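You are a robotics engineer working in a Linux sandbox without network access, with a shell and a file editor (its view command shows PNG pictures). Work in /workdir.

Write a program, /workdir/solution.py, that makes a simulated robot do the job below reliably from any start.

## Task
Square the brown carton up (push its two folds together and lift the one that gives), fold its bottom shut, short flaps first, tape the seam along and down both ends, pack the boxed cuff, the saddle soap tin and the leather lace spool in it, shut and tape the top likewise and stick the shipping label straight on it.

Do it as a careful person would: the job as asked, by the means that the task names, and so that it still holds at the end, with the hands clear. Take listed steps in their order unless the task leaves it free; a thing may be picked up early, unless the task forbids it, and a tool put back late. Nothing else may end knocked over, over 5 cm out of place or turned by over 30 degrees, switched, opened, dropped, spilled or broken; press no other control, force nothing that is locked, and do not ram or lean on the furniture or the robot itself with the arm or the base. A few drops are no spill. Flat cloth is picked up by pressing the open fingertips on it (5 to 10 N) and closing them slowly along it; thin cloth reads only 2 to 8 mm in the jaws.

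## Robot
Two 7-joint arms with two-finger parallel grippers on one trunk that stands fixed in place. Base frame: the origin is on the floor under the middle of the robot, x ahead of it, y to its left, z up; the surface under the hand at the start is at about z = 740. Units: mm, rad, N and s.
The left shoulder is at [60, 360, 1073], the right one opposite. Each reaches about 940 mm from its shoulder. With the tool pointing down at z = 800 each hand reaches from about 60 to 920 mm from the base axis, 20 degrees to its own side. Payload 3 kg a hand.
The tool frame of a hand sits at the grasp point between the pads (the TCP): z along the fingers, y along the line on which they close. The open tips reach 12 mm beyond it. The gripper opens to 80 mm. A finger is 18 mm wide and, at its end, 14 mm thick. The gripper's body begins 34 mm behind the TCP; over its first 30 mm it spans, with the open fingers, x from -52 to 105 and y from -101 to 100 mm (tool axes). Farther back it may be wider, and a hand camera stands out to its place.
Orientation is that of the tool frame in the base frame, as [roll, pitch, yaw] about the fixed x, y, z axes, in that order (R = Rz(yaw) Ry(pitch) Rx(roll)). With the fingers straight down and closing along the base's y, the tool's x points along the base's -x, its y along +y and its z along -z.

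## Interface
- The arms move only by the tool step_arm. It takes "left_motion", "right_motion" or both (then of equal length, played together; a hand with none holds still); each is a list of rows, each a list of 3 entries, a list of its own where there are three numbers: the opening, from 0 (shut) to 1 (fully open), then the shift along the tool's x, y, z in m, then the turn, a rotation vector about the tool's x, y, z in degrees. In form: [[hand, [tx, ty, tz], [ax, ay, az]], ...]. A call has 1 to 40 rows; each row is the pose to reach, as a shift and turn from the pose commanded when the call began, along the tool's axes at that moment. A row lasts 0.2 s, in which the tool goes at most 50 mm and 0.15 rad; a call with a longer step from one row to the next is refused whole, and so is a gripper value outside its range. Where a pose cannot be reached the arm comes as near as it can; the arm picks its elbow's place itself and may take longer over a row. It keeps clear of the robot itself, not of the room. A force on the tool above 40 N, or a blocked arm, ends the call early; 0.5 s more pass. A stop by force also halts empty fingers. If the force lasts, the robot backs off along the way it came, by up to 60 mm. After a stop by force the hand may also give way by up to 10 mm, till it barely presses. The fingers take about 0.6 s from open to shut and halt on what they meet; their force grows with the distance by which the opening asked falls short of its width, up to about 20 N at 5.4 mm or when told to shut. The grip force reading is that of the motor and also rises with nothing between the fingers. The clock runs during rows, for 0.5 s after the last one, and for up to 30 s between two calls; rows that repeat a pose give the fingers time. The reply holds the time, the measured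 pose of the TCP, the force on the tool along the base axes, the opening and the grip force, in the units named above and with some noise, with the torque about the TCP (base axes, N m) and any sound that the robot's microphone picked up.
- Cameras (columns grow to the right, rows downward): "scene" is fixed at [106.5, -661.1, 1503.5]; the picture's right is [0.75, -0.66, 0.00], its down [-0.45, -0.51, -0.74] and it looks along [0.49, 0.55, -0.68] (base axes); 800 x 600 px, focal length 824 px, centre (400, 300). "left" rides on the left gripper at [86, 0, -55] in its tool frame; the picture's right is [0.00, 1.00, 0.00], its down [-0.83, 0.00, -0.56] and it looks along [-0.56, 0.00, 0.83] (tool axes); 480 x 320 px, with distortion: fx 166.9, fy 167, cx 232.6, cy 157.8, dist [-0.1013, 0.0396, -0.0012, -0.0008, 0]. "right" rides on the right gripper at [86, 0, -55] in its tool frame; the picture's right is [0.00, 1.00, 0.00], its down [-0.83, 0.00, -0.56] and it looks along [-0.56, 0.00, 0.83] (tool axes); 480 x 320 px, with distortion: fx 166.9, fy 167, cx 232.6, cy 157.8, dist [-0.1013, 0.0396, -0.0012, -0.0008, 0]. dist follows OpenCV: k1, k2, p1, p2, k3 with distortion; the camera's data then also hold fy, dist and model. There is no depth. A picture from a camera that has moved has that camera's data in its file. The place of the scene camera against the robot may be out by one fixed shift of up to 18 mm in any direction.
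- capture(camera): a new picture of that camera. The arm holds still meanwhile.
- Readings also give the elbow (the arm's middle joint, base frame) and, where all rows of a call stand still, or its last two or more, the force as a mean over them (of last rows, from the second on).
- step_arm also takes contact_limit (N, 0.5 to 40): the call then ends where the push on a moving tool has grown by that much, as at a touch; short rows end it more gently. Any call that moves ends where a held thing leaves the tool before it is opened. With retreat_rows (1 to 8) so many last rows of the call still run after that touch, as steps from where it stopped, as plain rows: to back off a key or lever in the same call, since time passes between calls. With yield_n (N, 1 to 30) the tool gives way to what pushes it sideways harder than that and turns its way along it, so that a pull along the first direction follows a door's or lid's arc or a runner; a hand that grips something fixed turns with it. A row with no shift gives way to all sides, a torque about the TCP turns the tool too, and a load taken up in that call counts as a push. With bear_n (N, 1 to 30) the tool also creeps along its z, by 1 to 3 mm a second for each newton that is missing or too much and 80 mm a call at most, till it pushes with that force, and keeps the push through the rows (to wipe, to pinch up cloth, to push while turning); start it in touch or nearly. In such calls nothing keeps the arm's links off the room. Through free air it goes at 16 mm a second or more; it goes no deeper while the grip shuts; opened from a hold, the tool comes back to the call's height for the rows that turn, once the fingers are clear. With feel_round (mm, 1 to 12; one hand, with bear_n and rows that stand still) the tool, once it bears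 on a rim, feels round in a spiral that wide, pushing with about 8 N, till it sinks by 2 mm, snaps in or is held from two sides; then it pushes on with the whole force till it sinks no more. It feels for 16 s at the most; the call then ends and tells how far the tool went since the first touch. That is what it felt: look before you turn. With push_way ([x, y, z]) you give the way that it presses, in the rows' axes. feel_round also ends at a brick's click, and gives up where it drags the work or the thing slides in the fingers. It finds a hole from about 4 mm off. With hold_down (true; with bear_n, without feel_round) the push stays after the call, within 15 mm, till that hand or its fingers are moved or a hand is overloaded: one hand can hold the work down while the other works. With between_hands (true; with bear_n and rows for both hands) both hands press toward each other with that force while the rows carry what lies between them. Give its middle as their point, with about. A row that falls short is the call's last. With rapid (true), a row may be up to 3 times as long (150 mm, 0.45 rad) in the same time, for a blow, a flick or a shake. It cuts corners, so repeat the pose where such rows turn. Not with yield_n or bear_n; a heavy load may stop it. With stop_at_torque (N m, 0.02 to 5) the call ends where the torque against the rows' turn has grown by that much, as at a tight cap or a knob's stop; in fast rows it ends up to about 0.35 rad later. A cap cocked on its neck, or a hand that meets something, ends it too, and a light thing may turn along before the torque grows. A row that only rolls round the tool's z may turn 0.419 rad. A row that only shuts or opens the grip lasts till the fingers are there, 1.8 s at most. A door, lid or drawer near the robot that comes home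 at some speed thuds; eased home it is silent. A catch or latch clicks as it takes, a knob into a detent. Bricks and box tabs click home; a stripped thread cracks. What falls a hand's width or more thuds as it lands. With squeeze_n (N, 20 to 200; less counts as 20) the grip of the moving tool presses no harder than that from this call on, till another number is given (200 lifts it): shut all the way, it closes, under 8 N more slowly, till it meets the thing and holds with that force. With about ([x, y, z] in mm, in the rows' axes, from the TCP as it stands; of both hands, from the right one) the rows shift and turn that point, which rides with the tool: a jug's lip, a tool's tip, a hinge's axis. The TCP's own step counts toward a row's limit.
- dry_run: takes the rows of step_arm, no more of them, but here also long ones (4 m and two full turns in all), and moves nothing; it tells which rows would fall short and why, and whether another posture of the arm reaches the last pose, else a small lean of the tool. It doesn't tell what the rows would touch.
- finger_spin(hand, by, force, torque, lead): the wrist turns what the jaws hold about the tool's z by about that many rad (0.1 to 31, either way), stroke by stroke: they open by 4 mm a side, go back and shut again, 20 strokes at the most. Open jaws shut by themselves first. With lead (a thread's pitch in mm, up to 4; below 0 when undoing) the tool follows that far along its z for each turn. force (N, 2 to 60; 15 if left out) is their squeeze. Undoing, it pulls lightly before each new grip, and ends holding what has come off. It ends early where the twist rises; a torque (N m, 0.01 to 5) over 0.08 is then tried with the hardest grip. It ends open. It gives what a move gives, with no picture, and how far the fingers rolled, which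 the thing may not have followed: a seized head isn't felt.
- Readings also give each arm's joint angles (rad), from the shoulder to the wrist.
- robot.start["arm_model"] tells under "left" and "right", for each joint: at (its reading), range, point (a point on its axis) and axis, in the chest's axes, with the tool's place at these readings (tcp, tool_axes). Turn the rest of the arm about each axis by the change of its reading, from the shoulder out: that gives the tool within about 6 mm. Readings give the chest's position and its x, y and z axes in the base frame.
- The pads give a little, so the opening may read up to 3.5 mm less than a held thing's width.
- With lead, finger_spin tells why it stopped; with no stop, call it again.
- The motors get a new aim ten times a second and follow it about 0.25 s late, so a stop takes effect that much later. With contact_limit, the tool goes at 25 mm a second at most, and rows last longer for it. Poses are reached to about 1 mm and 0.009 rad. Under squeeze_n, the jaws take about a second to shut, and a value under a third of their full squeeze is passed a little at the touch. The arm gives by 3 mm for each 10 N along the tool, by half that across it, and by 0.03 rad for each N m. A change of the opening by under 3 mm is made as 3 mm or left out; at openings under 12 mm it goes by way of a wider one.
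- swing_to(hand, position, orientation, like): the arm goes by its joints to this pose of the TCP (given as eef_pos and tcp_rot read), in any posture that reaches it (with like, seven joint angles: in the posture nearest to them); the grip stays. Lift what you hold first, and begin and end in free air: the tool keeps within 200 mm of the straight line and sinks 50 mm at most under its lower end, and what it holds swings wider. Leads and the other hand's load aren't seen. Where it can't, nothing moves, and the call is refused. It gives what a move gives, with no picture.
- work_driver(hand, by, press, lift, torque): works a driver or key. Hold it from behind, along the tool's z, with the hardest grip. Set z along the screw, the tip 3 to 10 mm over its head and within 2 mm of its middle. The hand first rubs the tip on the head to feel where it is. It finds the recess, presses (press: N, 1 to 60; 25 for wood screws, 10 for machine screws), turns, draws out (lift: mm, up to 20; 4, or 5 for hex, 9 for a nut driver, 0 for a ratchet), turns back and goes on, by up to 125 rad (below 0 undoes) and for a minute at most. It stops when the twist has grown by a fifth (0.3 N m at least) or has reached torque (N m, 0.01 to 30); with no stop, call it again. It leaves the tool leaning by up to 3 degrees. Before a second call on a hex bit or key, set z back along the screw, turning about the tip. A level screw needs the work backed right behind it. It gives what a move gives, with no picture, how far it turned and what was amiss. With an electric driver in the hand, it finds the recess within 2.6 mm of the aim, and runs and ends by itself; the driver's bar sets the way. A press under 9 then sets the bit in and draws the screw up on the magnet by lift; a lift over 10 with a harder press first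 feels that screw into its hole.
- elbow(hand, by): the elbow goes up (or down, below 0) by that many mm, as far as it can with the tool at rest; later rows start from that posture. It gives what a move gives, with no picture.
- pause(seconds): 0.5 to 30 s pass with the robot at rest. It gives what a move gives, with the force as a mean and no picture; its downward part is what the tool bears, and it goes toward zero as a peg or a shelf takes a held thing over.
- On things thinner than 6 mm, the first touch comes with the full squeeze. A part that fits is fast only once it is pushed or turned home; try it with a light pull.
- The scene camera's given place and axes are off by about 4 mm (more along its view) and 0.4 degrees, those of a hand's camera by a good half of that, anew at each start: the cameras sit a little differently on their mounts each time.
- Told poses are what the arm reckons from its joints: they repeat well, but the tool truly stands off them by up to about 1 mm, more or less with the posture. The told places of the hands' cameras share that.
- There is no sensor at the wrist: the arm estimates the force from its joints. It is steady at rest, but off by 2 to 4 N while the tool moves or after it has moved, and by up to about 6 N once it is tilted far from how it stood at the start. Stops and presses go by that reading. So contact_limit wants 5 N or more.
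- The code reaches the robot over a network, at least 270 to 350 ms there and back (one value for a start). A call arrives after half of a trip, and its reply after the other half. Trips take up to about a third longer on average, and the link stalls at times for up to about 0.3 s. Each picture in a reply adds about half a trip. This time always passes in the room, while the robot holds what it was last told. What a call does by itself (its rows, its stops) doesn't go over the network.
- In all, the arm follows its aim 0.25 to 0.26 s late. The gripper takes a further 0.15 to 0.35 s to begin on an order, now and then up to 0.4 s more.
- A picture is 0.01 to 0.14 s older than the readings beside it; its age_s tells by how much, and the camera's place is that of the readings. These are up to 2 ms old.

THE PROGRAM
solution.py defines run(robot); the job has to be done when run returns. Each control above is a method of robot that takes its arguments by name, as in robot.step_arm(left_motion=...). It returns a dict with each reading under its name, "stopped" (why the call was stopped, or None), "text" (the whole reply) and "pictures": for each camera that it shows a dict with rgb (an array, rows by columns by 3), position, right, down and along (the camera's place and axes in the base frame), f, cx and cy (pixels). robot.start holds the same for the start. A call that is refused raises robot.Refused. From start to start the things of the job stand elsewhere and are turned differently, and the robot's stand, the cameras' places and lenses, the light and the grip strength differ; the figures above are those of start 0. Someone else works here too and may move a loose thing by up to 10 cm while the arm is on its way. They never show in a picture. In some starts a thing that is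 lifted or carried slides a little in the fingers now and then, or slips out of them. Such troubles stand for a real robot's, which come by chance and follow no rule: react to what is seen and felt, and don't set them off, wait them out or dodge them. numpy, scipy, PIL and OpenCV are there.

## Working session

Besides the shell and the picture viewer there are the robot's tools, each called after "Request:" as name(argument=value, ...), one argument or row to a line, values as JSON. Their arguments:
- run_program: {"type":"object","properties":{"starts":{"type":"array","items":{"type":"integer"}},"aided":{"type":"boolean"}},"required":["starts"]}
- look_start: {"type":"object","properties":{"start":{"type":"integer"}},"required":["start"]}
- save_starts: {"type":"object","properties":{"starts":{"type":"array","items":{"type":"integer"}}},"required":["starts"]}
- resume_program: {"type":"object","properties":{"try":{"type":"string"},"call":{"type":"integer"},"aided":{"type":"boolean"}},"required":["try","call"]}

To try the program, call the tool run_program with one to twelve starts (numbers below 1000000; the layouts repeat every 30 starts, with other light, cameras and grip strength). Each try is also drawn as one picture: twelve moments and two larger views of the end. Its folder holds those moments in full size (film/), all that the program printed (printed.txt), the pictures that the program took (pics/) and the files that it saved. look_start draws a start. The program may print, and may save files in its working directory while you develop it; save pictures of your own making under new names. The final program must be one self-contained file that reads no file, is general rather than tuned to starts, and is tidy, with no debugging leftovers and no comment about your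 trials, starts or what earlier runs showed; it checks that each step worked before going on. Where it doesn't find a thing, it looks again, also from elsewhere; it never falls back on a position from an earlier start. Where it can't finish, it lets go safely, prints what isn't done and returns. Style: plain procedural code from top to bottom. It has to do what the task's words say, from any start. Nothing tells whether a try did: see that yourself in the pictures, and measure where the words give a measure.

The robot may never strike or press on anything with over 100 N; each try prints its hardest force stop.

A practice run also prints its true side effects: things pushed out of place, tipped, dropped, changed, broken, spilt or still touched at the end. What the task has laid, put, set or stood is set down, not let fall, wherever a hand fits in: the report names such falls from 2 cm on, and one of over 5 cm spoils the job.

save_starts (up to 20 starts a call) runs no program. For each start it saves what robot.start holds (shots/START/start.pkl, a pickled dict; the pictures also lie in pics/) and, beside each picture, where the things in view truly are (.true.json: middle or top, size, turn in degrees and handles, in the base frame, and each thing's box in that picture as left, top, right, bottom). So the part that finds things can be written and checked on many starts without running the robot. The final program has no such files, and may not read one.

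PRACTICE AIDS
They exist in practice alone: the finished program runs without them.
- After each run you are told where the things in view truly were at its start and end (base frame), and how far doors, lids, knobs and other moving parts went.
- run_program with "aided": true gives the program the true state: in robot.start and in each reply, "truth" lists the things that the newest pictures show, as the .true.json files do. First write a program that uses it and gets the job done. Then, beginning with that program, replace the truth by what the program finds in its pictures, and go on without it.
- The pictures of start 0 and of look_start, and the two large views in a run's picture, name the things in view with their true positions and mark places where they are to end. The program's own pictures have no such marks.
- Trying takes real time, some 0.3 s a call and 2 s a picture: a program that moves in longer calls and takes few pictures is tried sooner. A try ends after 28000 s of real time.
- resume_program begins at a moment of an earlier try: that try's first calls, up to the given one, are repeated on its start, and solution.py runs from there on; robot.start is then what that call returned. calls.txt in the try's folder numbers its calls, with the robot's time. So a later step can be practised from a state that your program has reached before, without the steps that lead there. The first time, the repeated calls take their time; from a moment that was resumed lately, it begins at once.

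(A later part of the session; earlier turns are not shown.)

View /workdir/tmp/a.png

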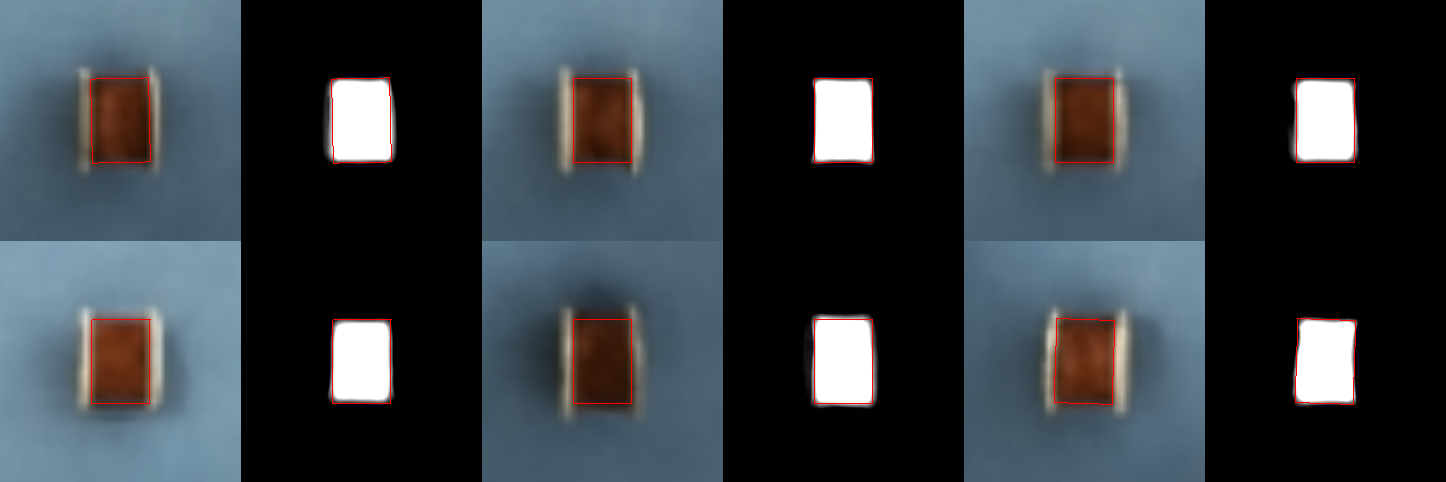

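```bash
cd /workdir && wc -l src/*.py && cat drv.py && cat build.py
```

```text
  279 src/1_base.py
  434 src/2_sight.py
  844 src/3_job.py
 1557 total
import sys; sys.path.insert(0,'/workdir')
import dev; from dev import *
def run(robot): P.run(robot)
import glob,re
src=''.join(open(f).read() for f in sorted(glob.glob('/workdir/src/*.py')))
out=[l for l in src.split('\n') if not re.match(r'\s*(trace|log|cap)\(',l)]
open('/workdir/final.py','w').write('\n'.join(out))
compile('\n'.join(out),'final.py','exec')
print(len(out),'lines; longest',max(map(len,out)))
```

```bash
cd /workdir && cat src/1_base.py
```

```text
"""Square, fold, tape, pack, shut and label a carton with two arms. Lengths in mm, angles in degrees."""
import collections
import contextlib
import itertools

import cv2
import numpy as np
from scipy.optimize import least_squares, minimize
from scipy.spatial.transform import Rotation
from scipy.stats import theilslopes

X, Y, Z = np.eye(3)
HANDS = ("left", "right")
SIDE = {"left": Y, "right": -Y}
TABLE = 740.0
FREE = TABLE + 340          # height at which a hand passes over everything on the table

# The carton: half length and half width between the middles of its walls, and so on.
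HALF_LONG, HALF_WIDE, WALL, FLAP, CARD = 106.7, 76.7, 101.0, 76.0, 3.5
FLAT_LONG, FLAT_WIDE, FLAT_TOP = 360.0, 254.0, TABLE + 11
MID_ON_FLAPS = TABLE + 126  # height of the walls' middle while it stands on open flaps
MID_ON_BOTTOM = TABLE + 53  # the same while it stands on its shut bottom

robot = None
now = {}                    # the newest readings
aim = {}                    # for each hand the place, orientation and opening last commanded
heard = []                  # the sounds picked up so far


class Unfinished(Exception):
    """A step did not work and the job cannot go on."""


# ---------------------------------------------------------------- geometry

def vec(*numbers):
    return np.array(numbers, float)


def unit(v):
    return np.asarray(v, float) / np.linalg.norm(v)


def sin(degrees):
    return np.sin(np.radians(degrees))


def cos(degrees):
    return np.cos(np.radians(degrees))


def rot(axis, degrees):
    return Rotation.from_rotvec(unit(axis) * np.radians(degrees)).as_matrix()


def heading(degrees):
    return vec(cos(degrees), sin(degrees), 0)


def yaw_of(direction):
    return np.degrees(np.arctan2(direction[1], direction[0]))


def wrap(degrees, period=360):
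    return (degrees + period / 2) % period - period / 2


def level(point, height):
    return vec(point[0], point[1], height)


def apart(a, b):
    """Distance as seen from above."""
    return np.hypot(a[0] - b[0], a[1] - b[1])


def tool(fingers, camera):
    """Orientation with the fingers pointing one way and the camera standing out toward another."""
    z = unit(fingers)
    x = unit(camera - z * (camera @ z))
    return np.column_stack([x, np.cross(z, x), z])


DOWN = tool(-Z, -X)


# ---------------------------------------------------------------- arm postures

def forward(hand, q):
    """Tool pose at these joint angles, with a point and the direction of each joint's axis."""
    model = now["arm_model"][hand]
    R, shift, points, axes = np.eye(3), np.array(now["chest position"], float), [], []
    for angle, rest, point, axis in zip(q, model["at"], np.array(model["point"]), np.array(model["axis"])):
        points.append(R @ point + shift)
        axes.append(R @ axis)
        step = cv2.Rodrigues(axis * (angle - rest))[0]
        shift, R = shift + R @ (point - step @ point), R @ step
    return R @ model["tcp"] + shift, R @ np.array(model["tool_axes"]).T, np.array(points), np.array(axes)


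def solve_arm(hand, p, R, seed):
    """Joint angles near the seed that reach a pose with the elbow up and off the limits, and their cost."""
    low, high = np.array(now["arm_model"][hand]["range"]).T

    def cramp(q):
        return np.maximum(q - high + 0.4, 0) - np.maximum(low + 0.4 - q, 0)

    def residual(q):
        p0, R0 = forward(hand, q)[:2]
        return np.r_[(p0 - p) / 15, 20 * cv2.Rodrigues(R0 @ R.T)[0].ravel(), 2 * cramp(q), 0.6 * q[2]]

    def slope(q):
        p0, _, points, axes = forward(hand, q)
        return np.vstack([np.cross(axes, p0 - points).T / 15, 20 * axes.T,
                          np.diag(2.0 * (cramp(q) != 0)), 0.6 * np.eye(7)[2]])

    fit = least_squares(residual, np.clip(seed, low + 0.01, high - 0.01), slope, (low, high), max_nfev=40, ftol=1e-3)
    return fit.x, fit.cost


def posture(hand, poses):
    """The joint angles for the first of these poses from which the arm follows all of them most easily."""
    best = (np.inf, None)
    for q5, q7 in itertools.product((0, -1.7, 1.7), (-2.6, -0.8, 1.0)):
        first, worst = solve_arm(hand, *poses[0], vec(0, 0.2, 0, 2.1, q5, 0.8, q7))
        q = first
        for p, R in poses[1:]:
            if worst < best[0]:
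                before = q
                q, cost = solve_arm(hand, p, R, q)
                worst = max(worst, cost + max(0, np.abs(q - before).max() - 1.8))
        worst += 0.01 * abs(first[4]) + 0.6 * max(0, abs(first[4]) - 1.9)
        if worst < best[0]:
            best = (worst, first)
    return best


# ---------------------------------------------------------------- moving

def place(hand):
    return np.array(now[hand + "_eef_pos"], float)


def facing(hand):
    return Rotation.from_euler("xyz", now[hand + "_tcp_rot"]).as_matrix()


def force(hand):
    return np.array(now[hand + "_wrist_force"], float)


def gap(hand):
    return now[hand + "_finger_gap"]


def take_in(reply):
    now.update(reply)
    heard.extend(line for line in reply["text"].splitlines() if "heard" in line)
    return reply


def stay(hand):
    """Take the pose where the hand stands as the one commanded."""
    aim[hand] = (place(hand), facing(hand), aim[hand][2])


def begin(the_robot):
    global robot
    robot = the_robot
    now.update(robot.start)
    for hand in HANDS:
        aim[hand] = (place(hand), facing(hand), min(1.0, gap(hand) / 80))


def rows_through(ways, step, turn):
    """Cut each hand's waypoints (place, orientation, opening; None keeps one) into rows that run together."""
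    last = {hand: aim[hand] for hand in ways}
    rows = {hand: [] for hand in ways}
    for i in range(max(map(len, ways.values()))):
        goal, spin, count = {}, {}, 1
        for hand, points in ways.items():
            point = points[min(i, len(points) - 1)]
            point = point if isinstance(point, tuple) else (point,)
            goal[hand] = tuple(old if new is None else new for new, old in itertools.zip_longest(point, last[hand]))
            spin[hand] = Rotation.from_matrix(last[hand][1].T @ goal[hand][1]).as_rotvec()
            need = max(np.linalg.norm(goal[hand][0] - last[hand][0]) / step, np.linalg.norm(spin[hand]) / turn)
            count = max(count, int(np.ceil(need - 1e-6)))
        for hand in ways:
            (p0, R0, _), (p1, _, opening) = last[hand], goal[hand]
            for share in np.arange(1, count + 1) / count:
                rows[hand].append((p0 + share * (p1 - p0), R0 @ cv2.Rodrigues(share * spin[hand])[0], opening))
        last = goal
    return rows


def move(ways, step=40, turn=0.13, rest=0, **options):
    """Move one or both hands through waypoints. Tells whether they got there without being stopped."""
    rows = rows_through(ways, step, turn)
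    rows = {hand: rows[hand] + rows[hand][-1:] * rest for hand in rows}
    for first in range(0, len(rows[next(iter(rows))]), 40):
        motions = {}
        for hand in rows:
            p0, R0, _ = aim[hand]
            motions[hand + "_motion"] = [
                [float(opening), (R0.T @ (p - p0) / 1000).tolist(),
                 Rotation.from_matrix(R0.T @ R).as_rotvec(degrees=True).tolist()]
                for p, R, opening in rows[hand][first:first + 40]]
        reply = take_in(robot.step_arm(**motions, **options))
        for hand in rows:
            aim[hand] = rows[hand][first:first + 40][-1]
        fell_short = "out of reach" in reply["text"] and any(
            np.linalg.norm(place(hand) - aim[hand][0]) > 12 for hand in rows)
        if reply["stopped"] or fell_short:
            for hand in rows:
                stay(hand)
            return False
    return True


def go(hand, *points, **options):
    return move({hand: points}, **options)


def together(pairs, **options):
    """Move both hands through waypoints given as (left, right) pairs."""
    return move(dict(zip(HANDS, zip(*pairs))), **options)


def grip(hand, opening):
    go(hand, (None, None, opening), rest=6)


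def touch(hand, goal, push=6):
    """Move slowly toward the goal. Tells whether the hand met something on the way."""
    return not go(hand, goal, step=2.5, contact_limit=push)


def wait(seconds):
    take_in(robot.pause(seconds=seconds))


def need(condition, complaint):
    if not condition:
        raise Unfinished(complaint)


def rise(hand, height=FREE):
    stay(hand)
    if place(hand)[2] < height - 5:
        go(hand, level(place(hand), height))


def swing(hand, p, R, then=()):
    """Go through free air to a pose, in a posture that also suits the poses that follow."""
    q = posture(hand, [(p, R), *then])[1]
    try:
        take_in(robot.swing_to(hand=hand, position=p.tolist(), like=q.tolist(),
                               orientation=Rotation.from_matrix(R).as_euler("xyz").tolist()))
    except robot.Refused:
        pass
    stay(hand)
    if np.linalg.norm(place(hand) - p) > 3 or np.trace(facing(hand).T @ R) < 2.999:
        need(go(hand, (p, R)), f"the {hand} hand could not get to {p.round()}")


def hover(hand, poses, opening=None, height=FREE):
    """Bring the hand over the first of these poses, ready to go through them."""
    rise(hand, height)
    p, R = poses[0][:2]
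    swing(hand, level(p, max(height, p[2])), R, [pose[:2] for pose in poses])
    if opening is not None and opening != aim[hand][2]:
        go(hand, (None, None, opening), rest=2)


def park(hand, aside=380):
    rise(hand)
    swing(hand, vec(400, 0, FREE + 20) + aside * SIDE[hand], DOWN)
```

```bash
cd /workdir && cat src/2_sight.py
```

```text
# ---------------------------------------------------------------- shapes

CUFF, TIN, SPOOL = "boxed cuff", "saddle soap tin", "leather lace spool"
GOODS = {CUFF: (85, 55, 36), TIN: (54, 54, 27), SPOOL: (50, 50, 36)}
SPREAD = 38                 # how far the long top flaps stay leaning out while the carton is packed
LABEL_LONG, LABEL_WIDE, LABEL_TOP, TAB = 114.0, 76.0, TABLE + 75, 38.0

# A shape is a colour, the height of its main outline and convex solids: along it, to its left, and height.
Shape = collections.namedtuple("Shape", "colour height solids")
Sighting = collections.namedtuple("Sighting", "centre along match pose")


def block(xs, ys, zs):
    return np.array(list(itertools.product(xs, ys, zs)), float)


def slab(length, width, low, high):
    return block((-length / 2, length / 2), (-width / 2, width / 2), (low, high))


def disc(radius, centre):
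    return np.array([centre + radius * heading(angle) for angle in range(0, 360, 15)])


def open_carton(mid, short, long):
    """The carton with its short and long upper flaps folded in by these angles."""
    solids = []
    for out, half, width, hinge, angle in ((X, HALF_LONG, HALF_WIDE, 47, short), (Y, HALF_WIDE, HALF_LONG, 51, long)):
        for side in (out, -out):
            edge = np.array([half * side + way * (width - CARD) * np.cross(Z, side) for way in (-1, 1)])
            top = edge + (mid + hinge) * Z
            solids += [np.vstack([edge + TABLE * Z, top]),
                       np.vstack([top, top + FLAP * (Z * cos(angle) - side * sin(angle))])]
    if mid == MID_ON_BOTTOM:
        solids.append(slab(2 * HALF_LONG, 2 * HALF_WIDE, TABLE, TABLE))
    return Shape("card", mid + 51 + FLAP * min(cos(short), cos(long)), solids)


FLAT = Shape("card", FLAT_TOP, [slab(FLAT_LONG, FLAT_WIDE, FLAT_TOP - 3, FLAT_TOP)])
LYING = Shape("card", TABLE + 157, [slab(217, FLAT_WIDE, TABLE, TABLE + 157)])
STANDING, BOTTOM_UP = open_carton(MID_ON_FLAPS, 0, 0), open_carton(MID_ON_FLAPS, 90, 90)
UPRIGHT, SHUT = open_carton(MID_ON_BOTTOM, 0, 0), open_carton(MID_ON_BOTTOM, 90, 90)
SPREAD_OPEN = open_carton(MID_ON_BOTTOM, 0, -SPREAD)
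ON_ITS_END = Shape("card", TABLE + 217, [block((-126, 53), (-78, 78), (TABLE, TABLE + 217))])
GUN = Shape("red", TABLE + 50, [disc(38, vec(75, 28, TABLE + 55)), block((-114, 15), (-11, 11), (TABLE + 15, TABLE + 43))])
FALLEN_SPOOL = Shape("leather", TABLE + 25, [slab(29, 42, TABLE + 25, TABLE + 25)])
LABEL = Shape("white", LABEL_TOP, [slab(LABEL_LONG, LABEL_WIDE, LABEL_TOP, LABEL_TOP)])


# ---------------------------------------------------------------- seeing

CAMERA = vec(86, 0, -55)
CAMERA_TILT = 34
LOOK_PITCH = 19             # with the hand pitched by this much, what lies under the camera is clear of the fingers
SURE = 0.5                  # the least match that counts as found
camera_error = {hand: np.zeros(3) for hand in HANDS}


def ramp(value, no, yes):
    return np.clip(2 * (value - no) / (yes - no) - 1, -1, 1)


def likeness(colour, warm, green, light):
    """From -1 to 1: how well pixels match a colour. Warmth, greenness and lightness count from the table's blue."""
    tests = {"table": [(warm, 0.22, 0.08)],
             "card": [(warm, 0.2, 0.8), (green, -0.25, -0.1)],
             "magenta": [(green, -0.05, -0.35), (warm, 1.3, 1.0)],
             "red": [(green, -0.04, -0.24), (warm, 0.3, 0.8)],
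             "leather": [(warm, 0.5, 1.0), (light, 0.1, -0.3)],
             "pale": [(warm, 0.08, 0.28), (warm, 0.92, 0.72), (light, -0.4, 0.2), (green, -0.2, -0.1)],
             "white": [(warm, 0.08, 0.22), (warm, 0.85, 0.6), (light, -0.3, 0.6)]}
    return np.min([ramp(*test) for test in tests[colour]], axis=0)


def with_colours(picture):
    red, green, blue = np.log(cv2.GaussianBlur(np.float32(picture["rgb"]), (0, 0), 0.5) + 6).transpose(2, 0, 1)
    colours = np.dstack([red - blue, green - (red + blue) / 2, (red + green + blue) / 3])
    lit = colours[colours[..., 2] > 3.5]
    bluest = lit[lit[:, 0] < np.percentile(lit[:, 0], 6) + 0.06]
    return {**picture, "colours": colours - np.median(bluest, axis=0)}


def snap(hand):
    picture = with_colours(take_in(robot.capture(camera=hand))["pictures"][hand])
    return {**picture, "position": picture["position"] + facing(hand) @ camera_error[hand], "gap": gap(hand)}


def top_view(picture, origin, reach, scale):
    """The colours as they lie on the level plane round the origin (columns along x, rows along y), and where they are seen."""
    steps = np.arange(-round(reach * scale), round(reach * scale) + 1) / scale
    rays = origin + steps[None, :, None] * X + steps[:, None, None] * Y - picture["position"]
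    depth = np.maximum(rays @ picture["along"], 1)
    x, y = rays @ picture["right"] / depth, rays @ picture["down"] / depth
    k1, k2, p1, p2, k3 = picture["dist"]
    r2 = np.minimum(x * x + y * y, 4)
    stretch = 1 + r2 * (k1 + r2 * (k2 + r2 * k3))
    column = picture["cx"] + picture["f"] * (x * stretch + 2 * p1 * x * y + p2 * (r2 + 2 * x * x))
    row = picture["cy"] + picture["fy"] * (y * stretch + 2 * p2 * x * y + p1 * (r2 + 2 * y * y))
    past_the_hand = (y < 0.22) | (y < 0.7) & (np.abs(x) < picture["gap"] / 200 - 0.05)
    seen = past_the_hand & (r2 < 4) & (row > 1) & (column > 1) & (column < picture["rgb"].shape[1] - 2)
    view = cv2.remap(picture["colours"], np.float32(column), np.float32(row), cv2.INTER_LINEAR)
    return view.transpose(2, 0, 1), np.float32(seen)


def silhouette(picture, shape, pose, origin, reach, scale):
    """The shape at a pose, as top_view would show it. Card gives, so the pose may also stretch and shear it."""
    x, y, yaw, longer, wider, shear = pose
    axes = np.array([(1 + longer) * heading(yaw), (1 + wider) * heading(yaw + 90 + shear), Z])
    eye, half = picture["position"], round(reach * scale)
    mask = np.zeros((2 * half + 1, 2 * half + 1), np.uint8)
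    for solid in shape.solids:
        rays = solid @ axes + vec(x, y, 0) - eye
        pixels = (eye + rays * (origin[2] - eye[2]) / rays[:, 2:] - origin)[:, :2] * scale + half
        cv2.fillConvexPoly(mask, cv2.convexHull(np.int32(np.round(16 * pixels))), 1, cv2.LINE_8, 4)
    return mask


def colour_map(picture, colour, origin, reach, scale):
    """The likeness to a colour in a top view, with fine print closed over."""
    view, seen = top_view(picture, origin, reach, scale)
    return cv2.morphologyEx(np.float32(likeness(colour, *view)), cv2.MORPH_CLOSE, brush(round(3 * scale))) * seen, seen


def blur(image, seen, sigma):
    return cv2.GaussianBlur(image * seen, (0, 0), sigma) / (cv2.GaussianBlur(seen, (0, 0), sigma) + 1e-3)


def brush(radius):
    return cv2.getStructuringElement(cv2.MORPH_ELLIPSE, (2 * radius + 1, 2 * radius + 1))


def with_border(mask, width):
    """Weights that sum to one inside the mask and to minus one in a band round it."""
    band = cv2.dilate(mask, brush(width)) - mask
    return np.float32(mask / mask.sum() - band / band.sum())


def extent(shape):
    """The radius of a shape, and the reach of a top view that takes in the shape and its surroundings."""
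    radius = max(np.hypot(*solid[:, :2].T).max() for solid in shape.solids)
    return radius, 1.35 * radius + 25


def match(picture, shape, pose):
    """From -1 to 1: how well the shape at this pose stands out in the picture."""
    radius, size = extent(shape)
    origin, scale = level(pose, shape.height), min(3.0, 200 / radius)
    weights = with_border(silhouette(picture, shape, pose, origin, size, scale), round(12 * scale))
    return (weights * colour_map(picture, shape.colour, origin, size, scale)[0]).sum() / 2


def locate(picture, shape, guess, reach, yaws=(0,), allowed=None):
    """Fit a shape to the picture within reach of the guess, starting from the best of these yaws."""
    radius, size = extent(shape)
    pose, scale = guess, min(0.5, 70 / radius)
    for stray in (reach, 15):
        origin = level(pose, shape.height)
        colour, best = colour_map(picture, shape.colour, origin, size + stray, scale)[0], -np.inf
        for yaw in yaws:
            mask = silhouette(picture, shape, (*origin[:2], yaw, 0, 0, 0), origin, size, scale)
            scores = cv2.matchTemplate(colour, with_border(mask, round(12 * scale)), cv2.TM_CCORR)
            steps = (np.arange(len(scores)) - len(scores) // 2) / scale
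            xs, ys = np.meshgrid(origin[0] + steps, origin[1] + steps)
            if allowed:
                scores[~allowed(xs, ys)] = -2
            if scores.max() > best:
                best, pose = scores.max(), vec(xs.flat[scores.argmax()], ys.flat[scores.argmax()], yaw, 0, 0, 0)

    origin, scale = level(pose, shape.height), min(3.0, 200 / radius)
    colour, seen = colour_map(picture, shape.colour, origin, size, scale)
    edges = (blur(colour, seen, scale) - blur(colour, seen, 6 * scale)) * seen
    steps, stiffness = np.diag([4, 4, 200 / radius, -0.03, -0.03, 2]), 15
    if len(yaws) == 1:  # a round lid, whose rim may or may not shine
        steps, stiffness = np.vstack([steps[:2], (0, 0, 0, 0.1, 0.1, 0)]), 1
    elif shape.colour != "card":
        steps = steps[:3]
    elif len(shape.solids) == 1:
        steps = steps[:5]

    def misfit(change):
        tried = pose + change @ steps
        inside = silhouette(picture, shape, tried, origin, size, scale) > 0
        return edges[inside].sum() * (stiffness * tried[3:5] @ tried[3:5] - 1)

    for _ in range(2):
        simplex = np.vstack([np.eye(len(steps)), np.zeros(len(steps))]) - 0.25
        pose = pose + minimize(misfit, simplex[-1], method="Nelder-Mead",
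                               options={"initial_simplex": simplex, "xatol": 0.02, "fatol": np.inf}).x @ steps
    return Sighting(level(pose, TABLE), heading(pose[2]), match(picture, shape, pose), pose)


def look(hand, target, distance, yaw=0):
    """A picture of the target from this far above, taken with the hand pitched as suits the arm."""
    def pose(pitch):
        R = rot(Z, yaw) @ rot(Y, pitch) @ DOWN
        return target + distance * (Z - sin(LOOK_PITCH - pitch) * heading(yaw)) - R @ CAMERA, R

    def strain(one):
        return max(posture(hand, [(level(one[0], max(one[0][2], FREE)), one[1]), one])[0], 0.03)

    p, R = min(map(pose, LOOK_PITCH + vec(0, -9, 9, -19, -29)), key=strain)
    other = HANDS[hand == "left"]
    if apart(place(other), p) < 330:
        park(other)
    with contextlib.suppress(Unfinished):  # a picture from short of that place serves as well
        hover(hand, [(p, R)], 1)
        go(hand, p, rest=1)
    return snap(hand)


def views(hand, target, distance):
    """Pictures of the target: first from straight above, then, as long as more are wanted, from elsewhere."""
    for x, y, farther in ((0, 0, 0), (0, 0, 70), (0, 130, 40), (0, -130, 40), (90, 0, 40), (-60, 0, 40)):
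        yield look(hand, target + vec(x, y, 0), distance + farther)


def find(what, hand, shape, guess, distance, reach, yaws=(0,), allowed=None):
    for picture in views(hand, level(guess, shape.height), distance):
        sighting = locate(picture, shape, guess, reach, yaws, allowed)
        if sighting.match > SURE:
            return sighting
    raise Unfinished(f"the {what} was not found")


def about(along, degrees, step=4):
    return yaw_of(along) + np.arange(-degrees, degrees + 1, step)


def calibrate(hand, shape, centre, along, distance):
    """Learn how the camera sits on its mount: its error turns with the hand, while the thing lies still."""
    for _ in range(3):
        terms, places = [], []
        for yaw in (-80, 0, 80):
            picture = look(hand, level(centre, shape.height), distance, yaw)
            centre = locate(picture, shape, centre, 110, about(along, 20)).centre
            terms.append(np.hstack([np.eye(2), rot(Z, yaw)[:2, :2]]))
            places.append(centre[:2])
        solution, misfit = np.linalg.lstsq(np.vstack(terms), np.hstack(places), rcond=None)[:2]
        log("calibrate", hand, solution.round(1), misfit.round(1))
        if misfit[0] < 12:
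            camera_error[hand] -= (rot(Y, LOOK_PITCH) @ DOWN).T @ vec(*solution[2:], 0)
            return


# ---------------------------------------------------------------- finding things

TABLE_WIDTH, BENCH_DEPTH = 1240, 400


def bare_table(picture, origin, reach, share):
    """The x and y of points, 2 mm apart, on each stretch of bare table that has this share of the largest one's size."""
    blue = np.uint8(colour_map(picture, "table", origin, reach, 0.5)[0] > 0)
    _, patches, sizes, _ = cv2.connectedComponentsWithStats(cv2.morphologyEx(blue, cv2.MORPH_OPEN, brush(3)))
    areas = np.r_[0, sizes[1:, cv2.CC_STAT_AREA]]
    rows, columns = np.nonzero(areas[patches] > share * areas.max())
    return origin[0] - reach + 2 * columns, origin[1] - reach + 2 * rows


def find_table_edges():
    """The x of the table's front edge and the y of its left edge."""
    origin = vec(430, 330, TABLE)
    for picture in views("left", origin, 480):
        xs, ys = bare_table(picture, origin, 480, 0.5)
        if len(xs) > 20000:
            return np.percentile(xs, 2), np.percentile(ys, 99.8)
    raise Unfinished("the table was not found")


def find_leaflet(room):
    """A point on the foot of the leaflet that stands behind the bench, and the way it leans."""
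    origin = vec(room["front"] + BENCH_DEPTH, room["middle"], TABLE)
    for picture in views("left", origin, 400):
        xs, ys = bare_table(picture, origin, 260, 0.1)
        rows = np.unique(ys[np.abs(ys - origin[1]) < 140])
        if len(rows) > 80:
            ends = np.array([xs[ys == y].max() for y in rows])
            slope, x = theilslopes(ends, rows - origin[1], method="joint")[:2]
            if np.median(np.abs(ends - x - slope * (rows - origin[1]))) < 4:
                return vec(x, origin[1], TABLE), unit(vec(1, -slope, 0))
    raise Unfinished("the leaflet was not found")


def on_bench(room, taken=()):
    """A test for places on the front part of the table that are not near any of the taken (place, radius)."""
    def test(xs, ys):
        free = (xs > room["front"]) & (xs < room["front"] + BENCH_DEPTH) & (np.abs(ys - room["middle"]) < TABLE_WIDTH / 2)
        for point, radius in taken:
            free &= apart((xs, ys), point) > radius
        return free
    return test


def shape_of(name, floor=TABLE):
    """The shape of one of the goods and the yaws worth trying."""
    top = floor + GOODS[name][2]
    if name == CUFF:
        return Shape("magenta", top, [slab(*GOODS[name][:2], floor, top)]), range(0, 180, 10)
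    return Shape("pale", top, [disc(23 if name == TIN else 25, top * Z)]), (0,)


def gold_rim(guess):
    """How yellow the rim of the round lid at this place is, from close by. That tells the tin from the spool."""
    picture = look("left", level(guess, TABLE + 30), 210)
    centre = locate(picture, shape_of(SPOOL)[0], guess, 20).centre
    green = top_view(picture, level(centre, TABLE + 30), 30, 1)[0][1]
    radius = np.hypot(*np.mgrid[-30:31, -30:31])
    log("rim", centre.round(), np.percentile(green[(radius > 21) & (radius < 29)], 90).round(2))
    return np.percentile(green[(radius > 21) & (radius < 29)], 90)


def find_goods(room):
    """Look over the left half of the bench for the goods that are not packed yet."""
    guess = vec(room["front"] + 200, room["middle"] + 290, TABLE)
    taken, missing = [(room["box"][0], 100)] if room["box"] else [], list(room["goods"])
    for picture in views("left", guess + 36 * Z, 440):
        for name in missing[:]:
            shape, yaws = shape_of(name)
            sighting = locate(picture, shape, guess, 380, yaws, on_bench(room, taken))
            if sighting.match > SURE:
                room["goods"][name] = sighting[:2]
                taken.append((sighting.centre, 40))
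                missing.remove(name)
        if missing == [SPOOL]:
            sighting = locate(picture, FALLEN_SPOOL, guess, 380, range(0, 180, 15), on_bench(room, taken))
            log("fallen?", sighting.centre.round(), round(sighting.match, 2))
            if sighting.match > SURE:
                stand_spool_up(sighting.centre, room)
        if not missing:
            break
    need(not missing, f"the {' and the '.join(missing)} could not be found")
    if TIN in room["goods"] and gold_rim(room["goods"][TIN][0]) < gold_rim(room["goods"][SPOOL][0]):
        room["goods"].update({TIN: room["goods"][SPOOL], SPOOL: room["goods"][TIN]})


def still_there(name, room):
    """Check from close by that one of the goods is where it should be; if not, look for the goods anew."""
    shape, yaws = shape_of(name)
    sighting = locate(snap("left"), shape, room["goods"][name][0], 20, yaws)
    if sighting.match > SURE and apart(sighting.centre, room["goods"][name][0]) < 22:
        room["goods"][name] = sighting[:2]
        return True
    find_goods(room)
    return False


def find_flat(room):
    """The middle of the flat carton and the way to its fold that gives, which lies away from the upper slots."""
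    guess = room["flat"][0]
    for picture in views("left" if guess[1] > -20 else "right", level(guess, FLAT_TOP), 440):
        centre, along, quality, _ = locate(picture, FLAT, guess, 200, range(0, 180, 3), on_bench(room))
        light = top_view(picture, level(centre, FLAT_TOP), 140, 1)[0][2]

        def slot_darkness(way):
            points = np.int32(140.5 + block(range(-37, -22), (-115, -100, -85, -70, 70, 85, 100, 115), [0])
                              @ [way, np.cross(Z, way), Z])
            values = light[points[:, 1], points[:, 0]].reshape(15, 8)
            return np.median(values) - values.min(axis=0).mean()

        if quality > 0.65 and abs(slot_darkness(along) - slot_darkness(-along)) > 0.06:
            return centre, max(along, -along, key=slot_darkness)
    raise Unfinished("the flat carton was not found")


def find_gun(room):
    """The grasp point on the gun's handle and the way its nose points, from where the hand is if that shows it."""
    guess = room["gun"][0]
    sighting = locate(snap("right"), GUN, guess, 30, about(room["gun"][1], 20))
    if sighting.match < 0.65:
        sighting = find("tape gun", "right", GUN, guess, 360, 250, range(0, 360, 6), on_bench(room))
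    return sighting[:2]


def gun_droop():
    """How far the held gun has tipped nose down in the jaws, from where the edges of its handle meet in a picture."""
    for _ in range(4):
        picture = snap("right")
        lens = np.array([[picture["f"], 0, picture["cx"]], [0, picture["fy"], picture["cy"]], [0, 0, 1]])
        rgb = cv2.undistort(np.uint8(picture["rgb"]), lens, np.array(picture["dist"]))
        red, green, blue = np.log(cv2.GaussianBlur(np.float32(rgb), (0, 0), 0.7) + 6).transpose(2, 0, 1)
        handle = (green - (red + blue) / 2 < -0.14) | (red < 3)
        rows, middle = np.arange(10, 210), round(picture["cx"])
        widths = handle[rows, middle:].argmin(axis=1) + handle[rows, middle - 1::-1].argmin(axis=1) - 4
        usable = (widths > 20) & (widths < 150)
        if usable.sum() > 30:
            rows, widths = rows[usable] - picture["cy"], widths[usable]
            slope, width = theilslopes(widths, rows, method="joint")[:2]
            droop = np.degrees(np.arctan2(-slope * picture["fy"], width)) - CAMERA_TILT
            if -5 < droop < 22 and np.median(np.abs(widths - width - slope * rows)) < 2:
                return droop
        go("right", place("right") + 25 * Z - 15 * Y, rest=2)
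    raise Unfinished("the tape gun is not in the hand as it should be")


def find_label(room, guess, distance, reach):
    """The middle of the label on the feeder and the way from its free end into the feeder."""
    sighting = find("label", "right", LABEL, guess, distance, reach, range(-66, 67, 6), on_bench(room))
    return level(sighting.centre, LABEL_TOP), sighting.along


def find_box(room, *shapes):
    """Note where the carton stands now. Returns which of the shapes it has, and the picture from above."""
    centre, along = room["box"]
    height = max(shape.height for shape in shapes)
    for picture in views("left", level(centre, height), 310):
        sightings = [locate(picture, shape, centre, 110, about(along, 28)) for shape in shapes]
        matches = vec(*[sighting.match for sighting in sightings])
        if len(shapes) > 1:
            # From the side, a shape of the wrong height no longer fits.
            side_view = look("left", level(centre + 130 * Y, height), 290)
            log("top", matches.round(2))
            matches = (matches + [match(side_view, shape, seen.pose) for shape, seen in zip(shapes, sightings)]) / 2
        log("box", matches.argmax(), matches.round(2))
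        if matches.max() > 0.6:
            room["box"] = sightings[matches.argmax()][:2]
            if apart(room["box"][0], centre) < 60:
                return shapes[matches.argmax()], picture
            centre, along = room["box"]
    raise Unfinished("the carton was not found in the shape it should have")


def survey(room):
    """Find the table, the leaflet and all things of the job."""
    front, left = find_table_edges()
    room.update(front=front, left=left, middle=left - TABLE_WIDTH / 2)
    room["leaflet"] = find_leaflet(room)
    find_goods(room)
    room["flat"] = (vec(front + 200, room["middle"], TABLE), -Y)
    room["flat"] = find_flat(room)
    right_half = vec(front + 180, room["middle"] - 340, TABLE)
    room["gun"] = find("tape gun", "right", GUN, right_half, 420, 300, range(0, 360, 6), on_bench(room))[:2]
    room["gun home"] = room["gun"]
    room["label"] = find_label(room, right_half + 90 * X, 380, 300)
    calibrate("right", LABEL, *room["label"], 190)
```

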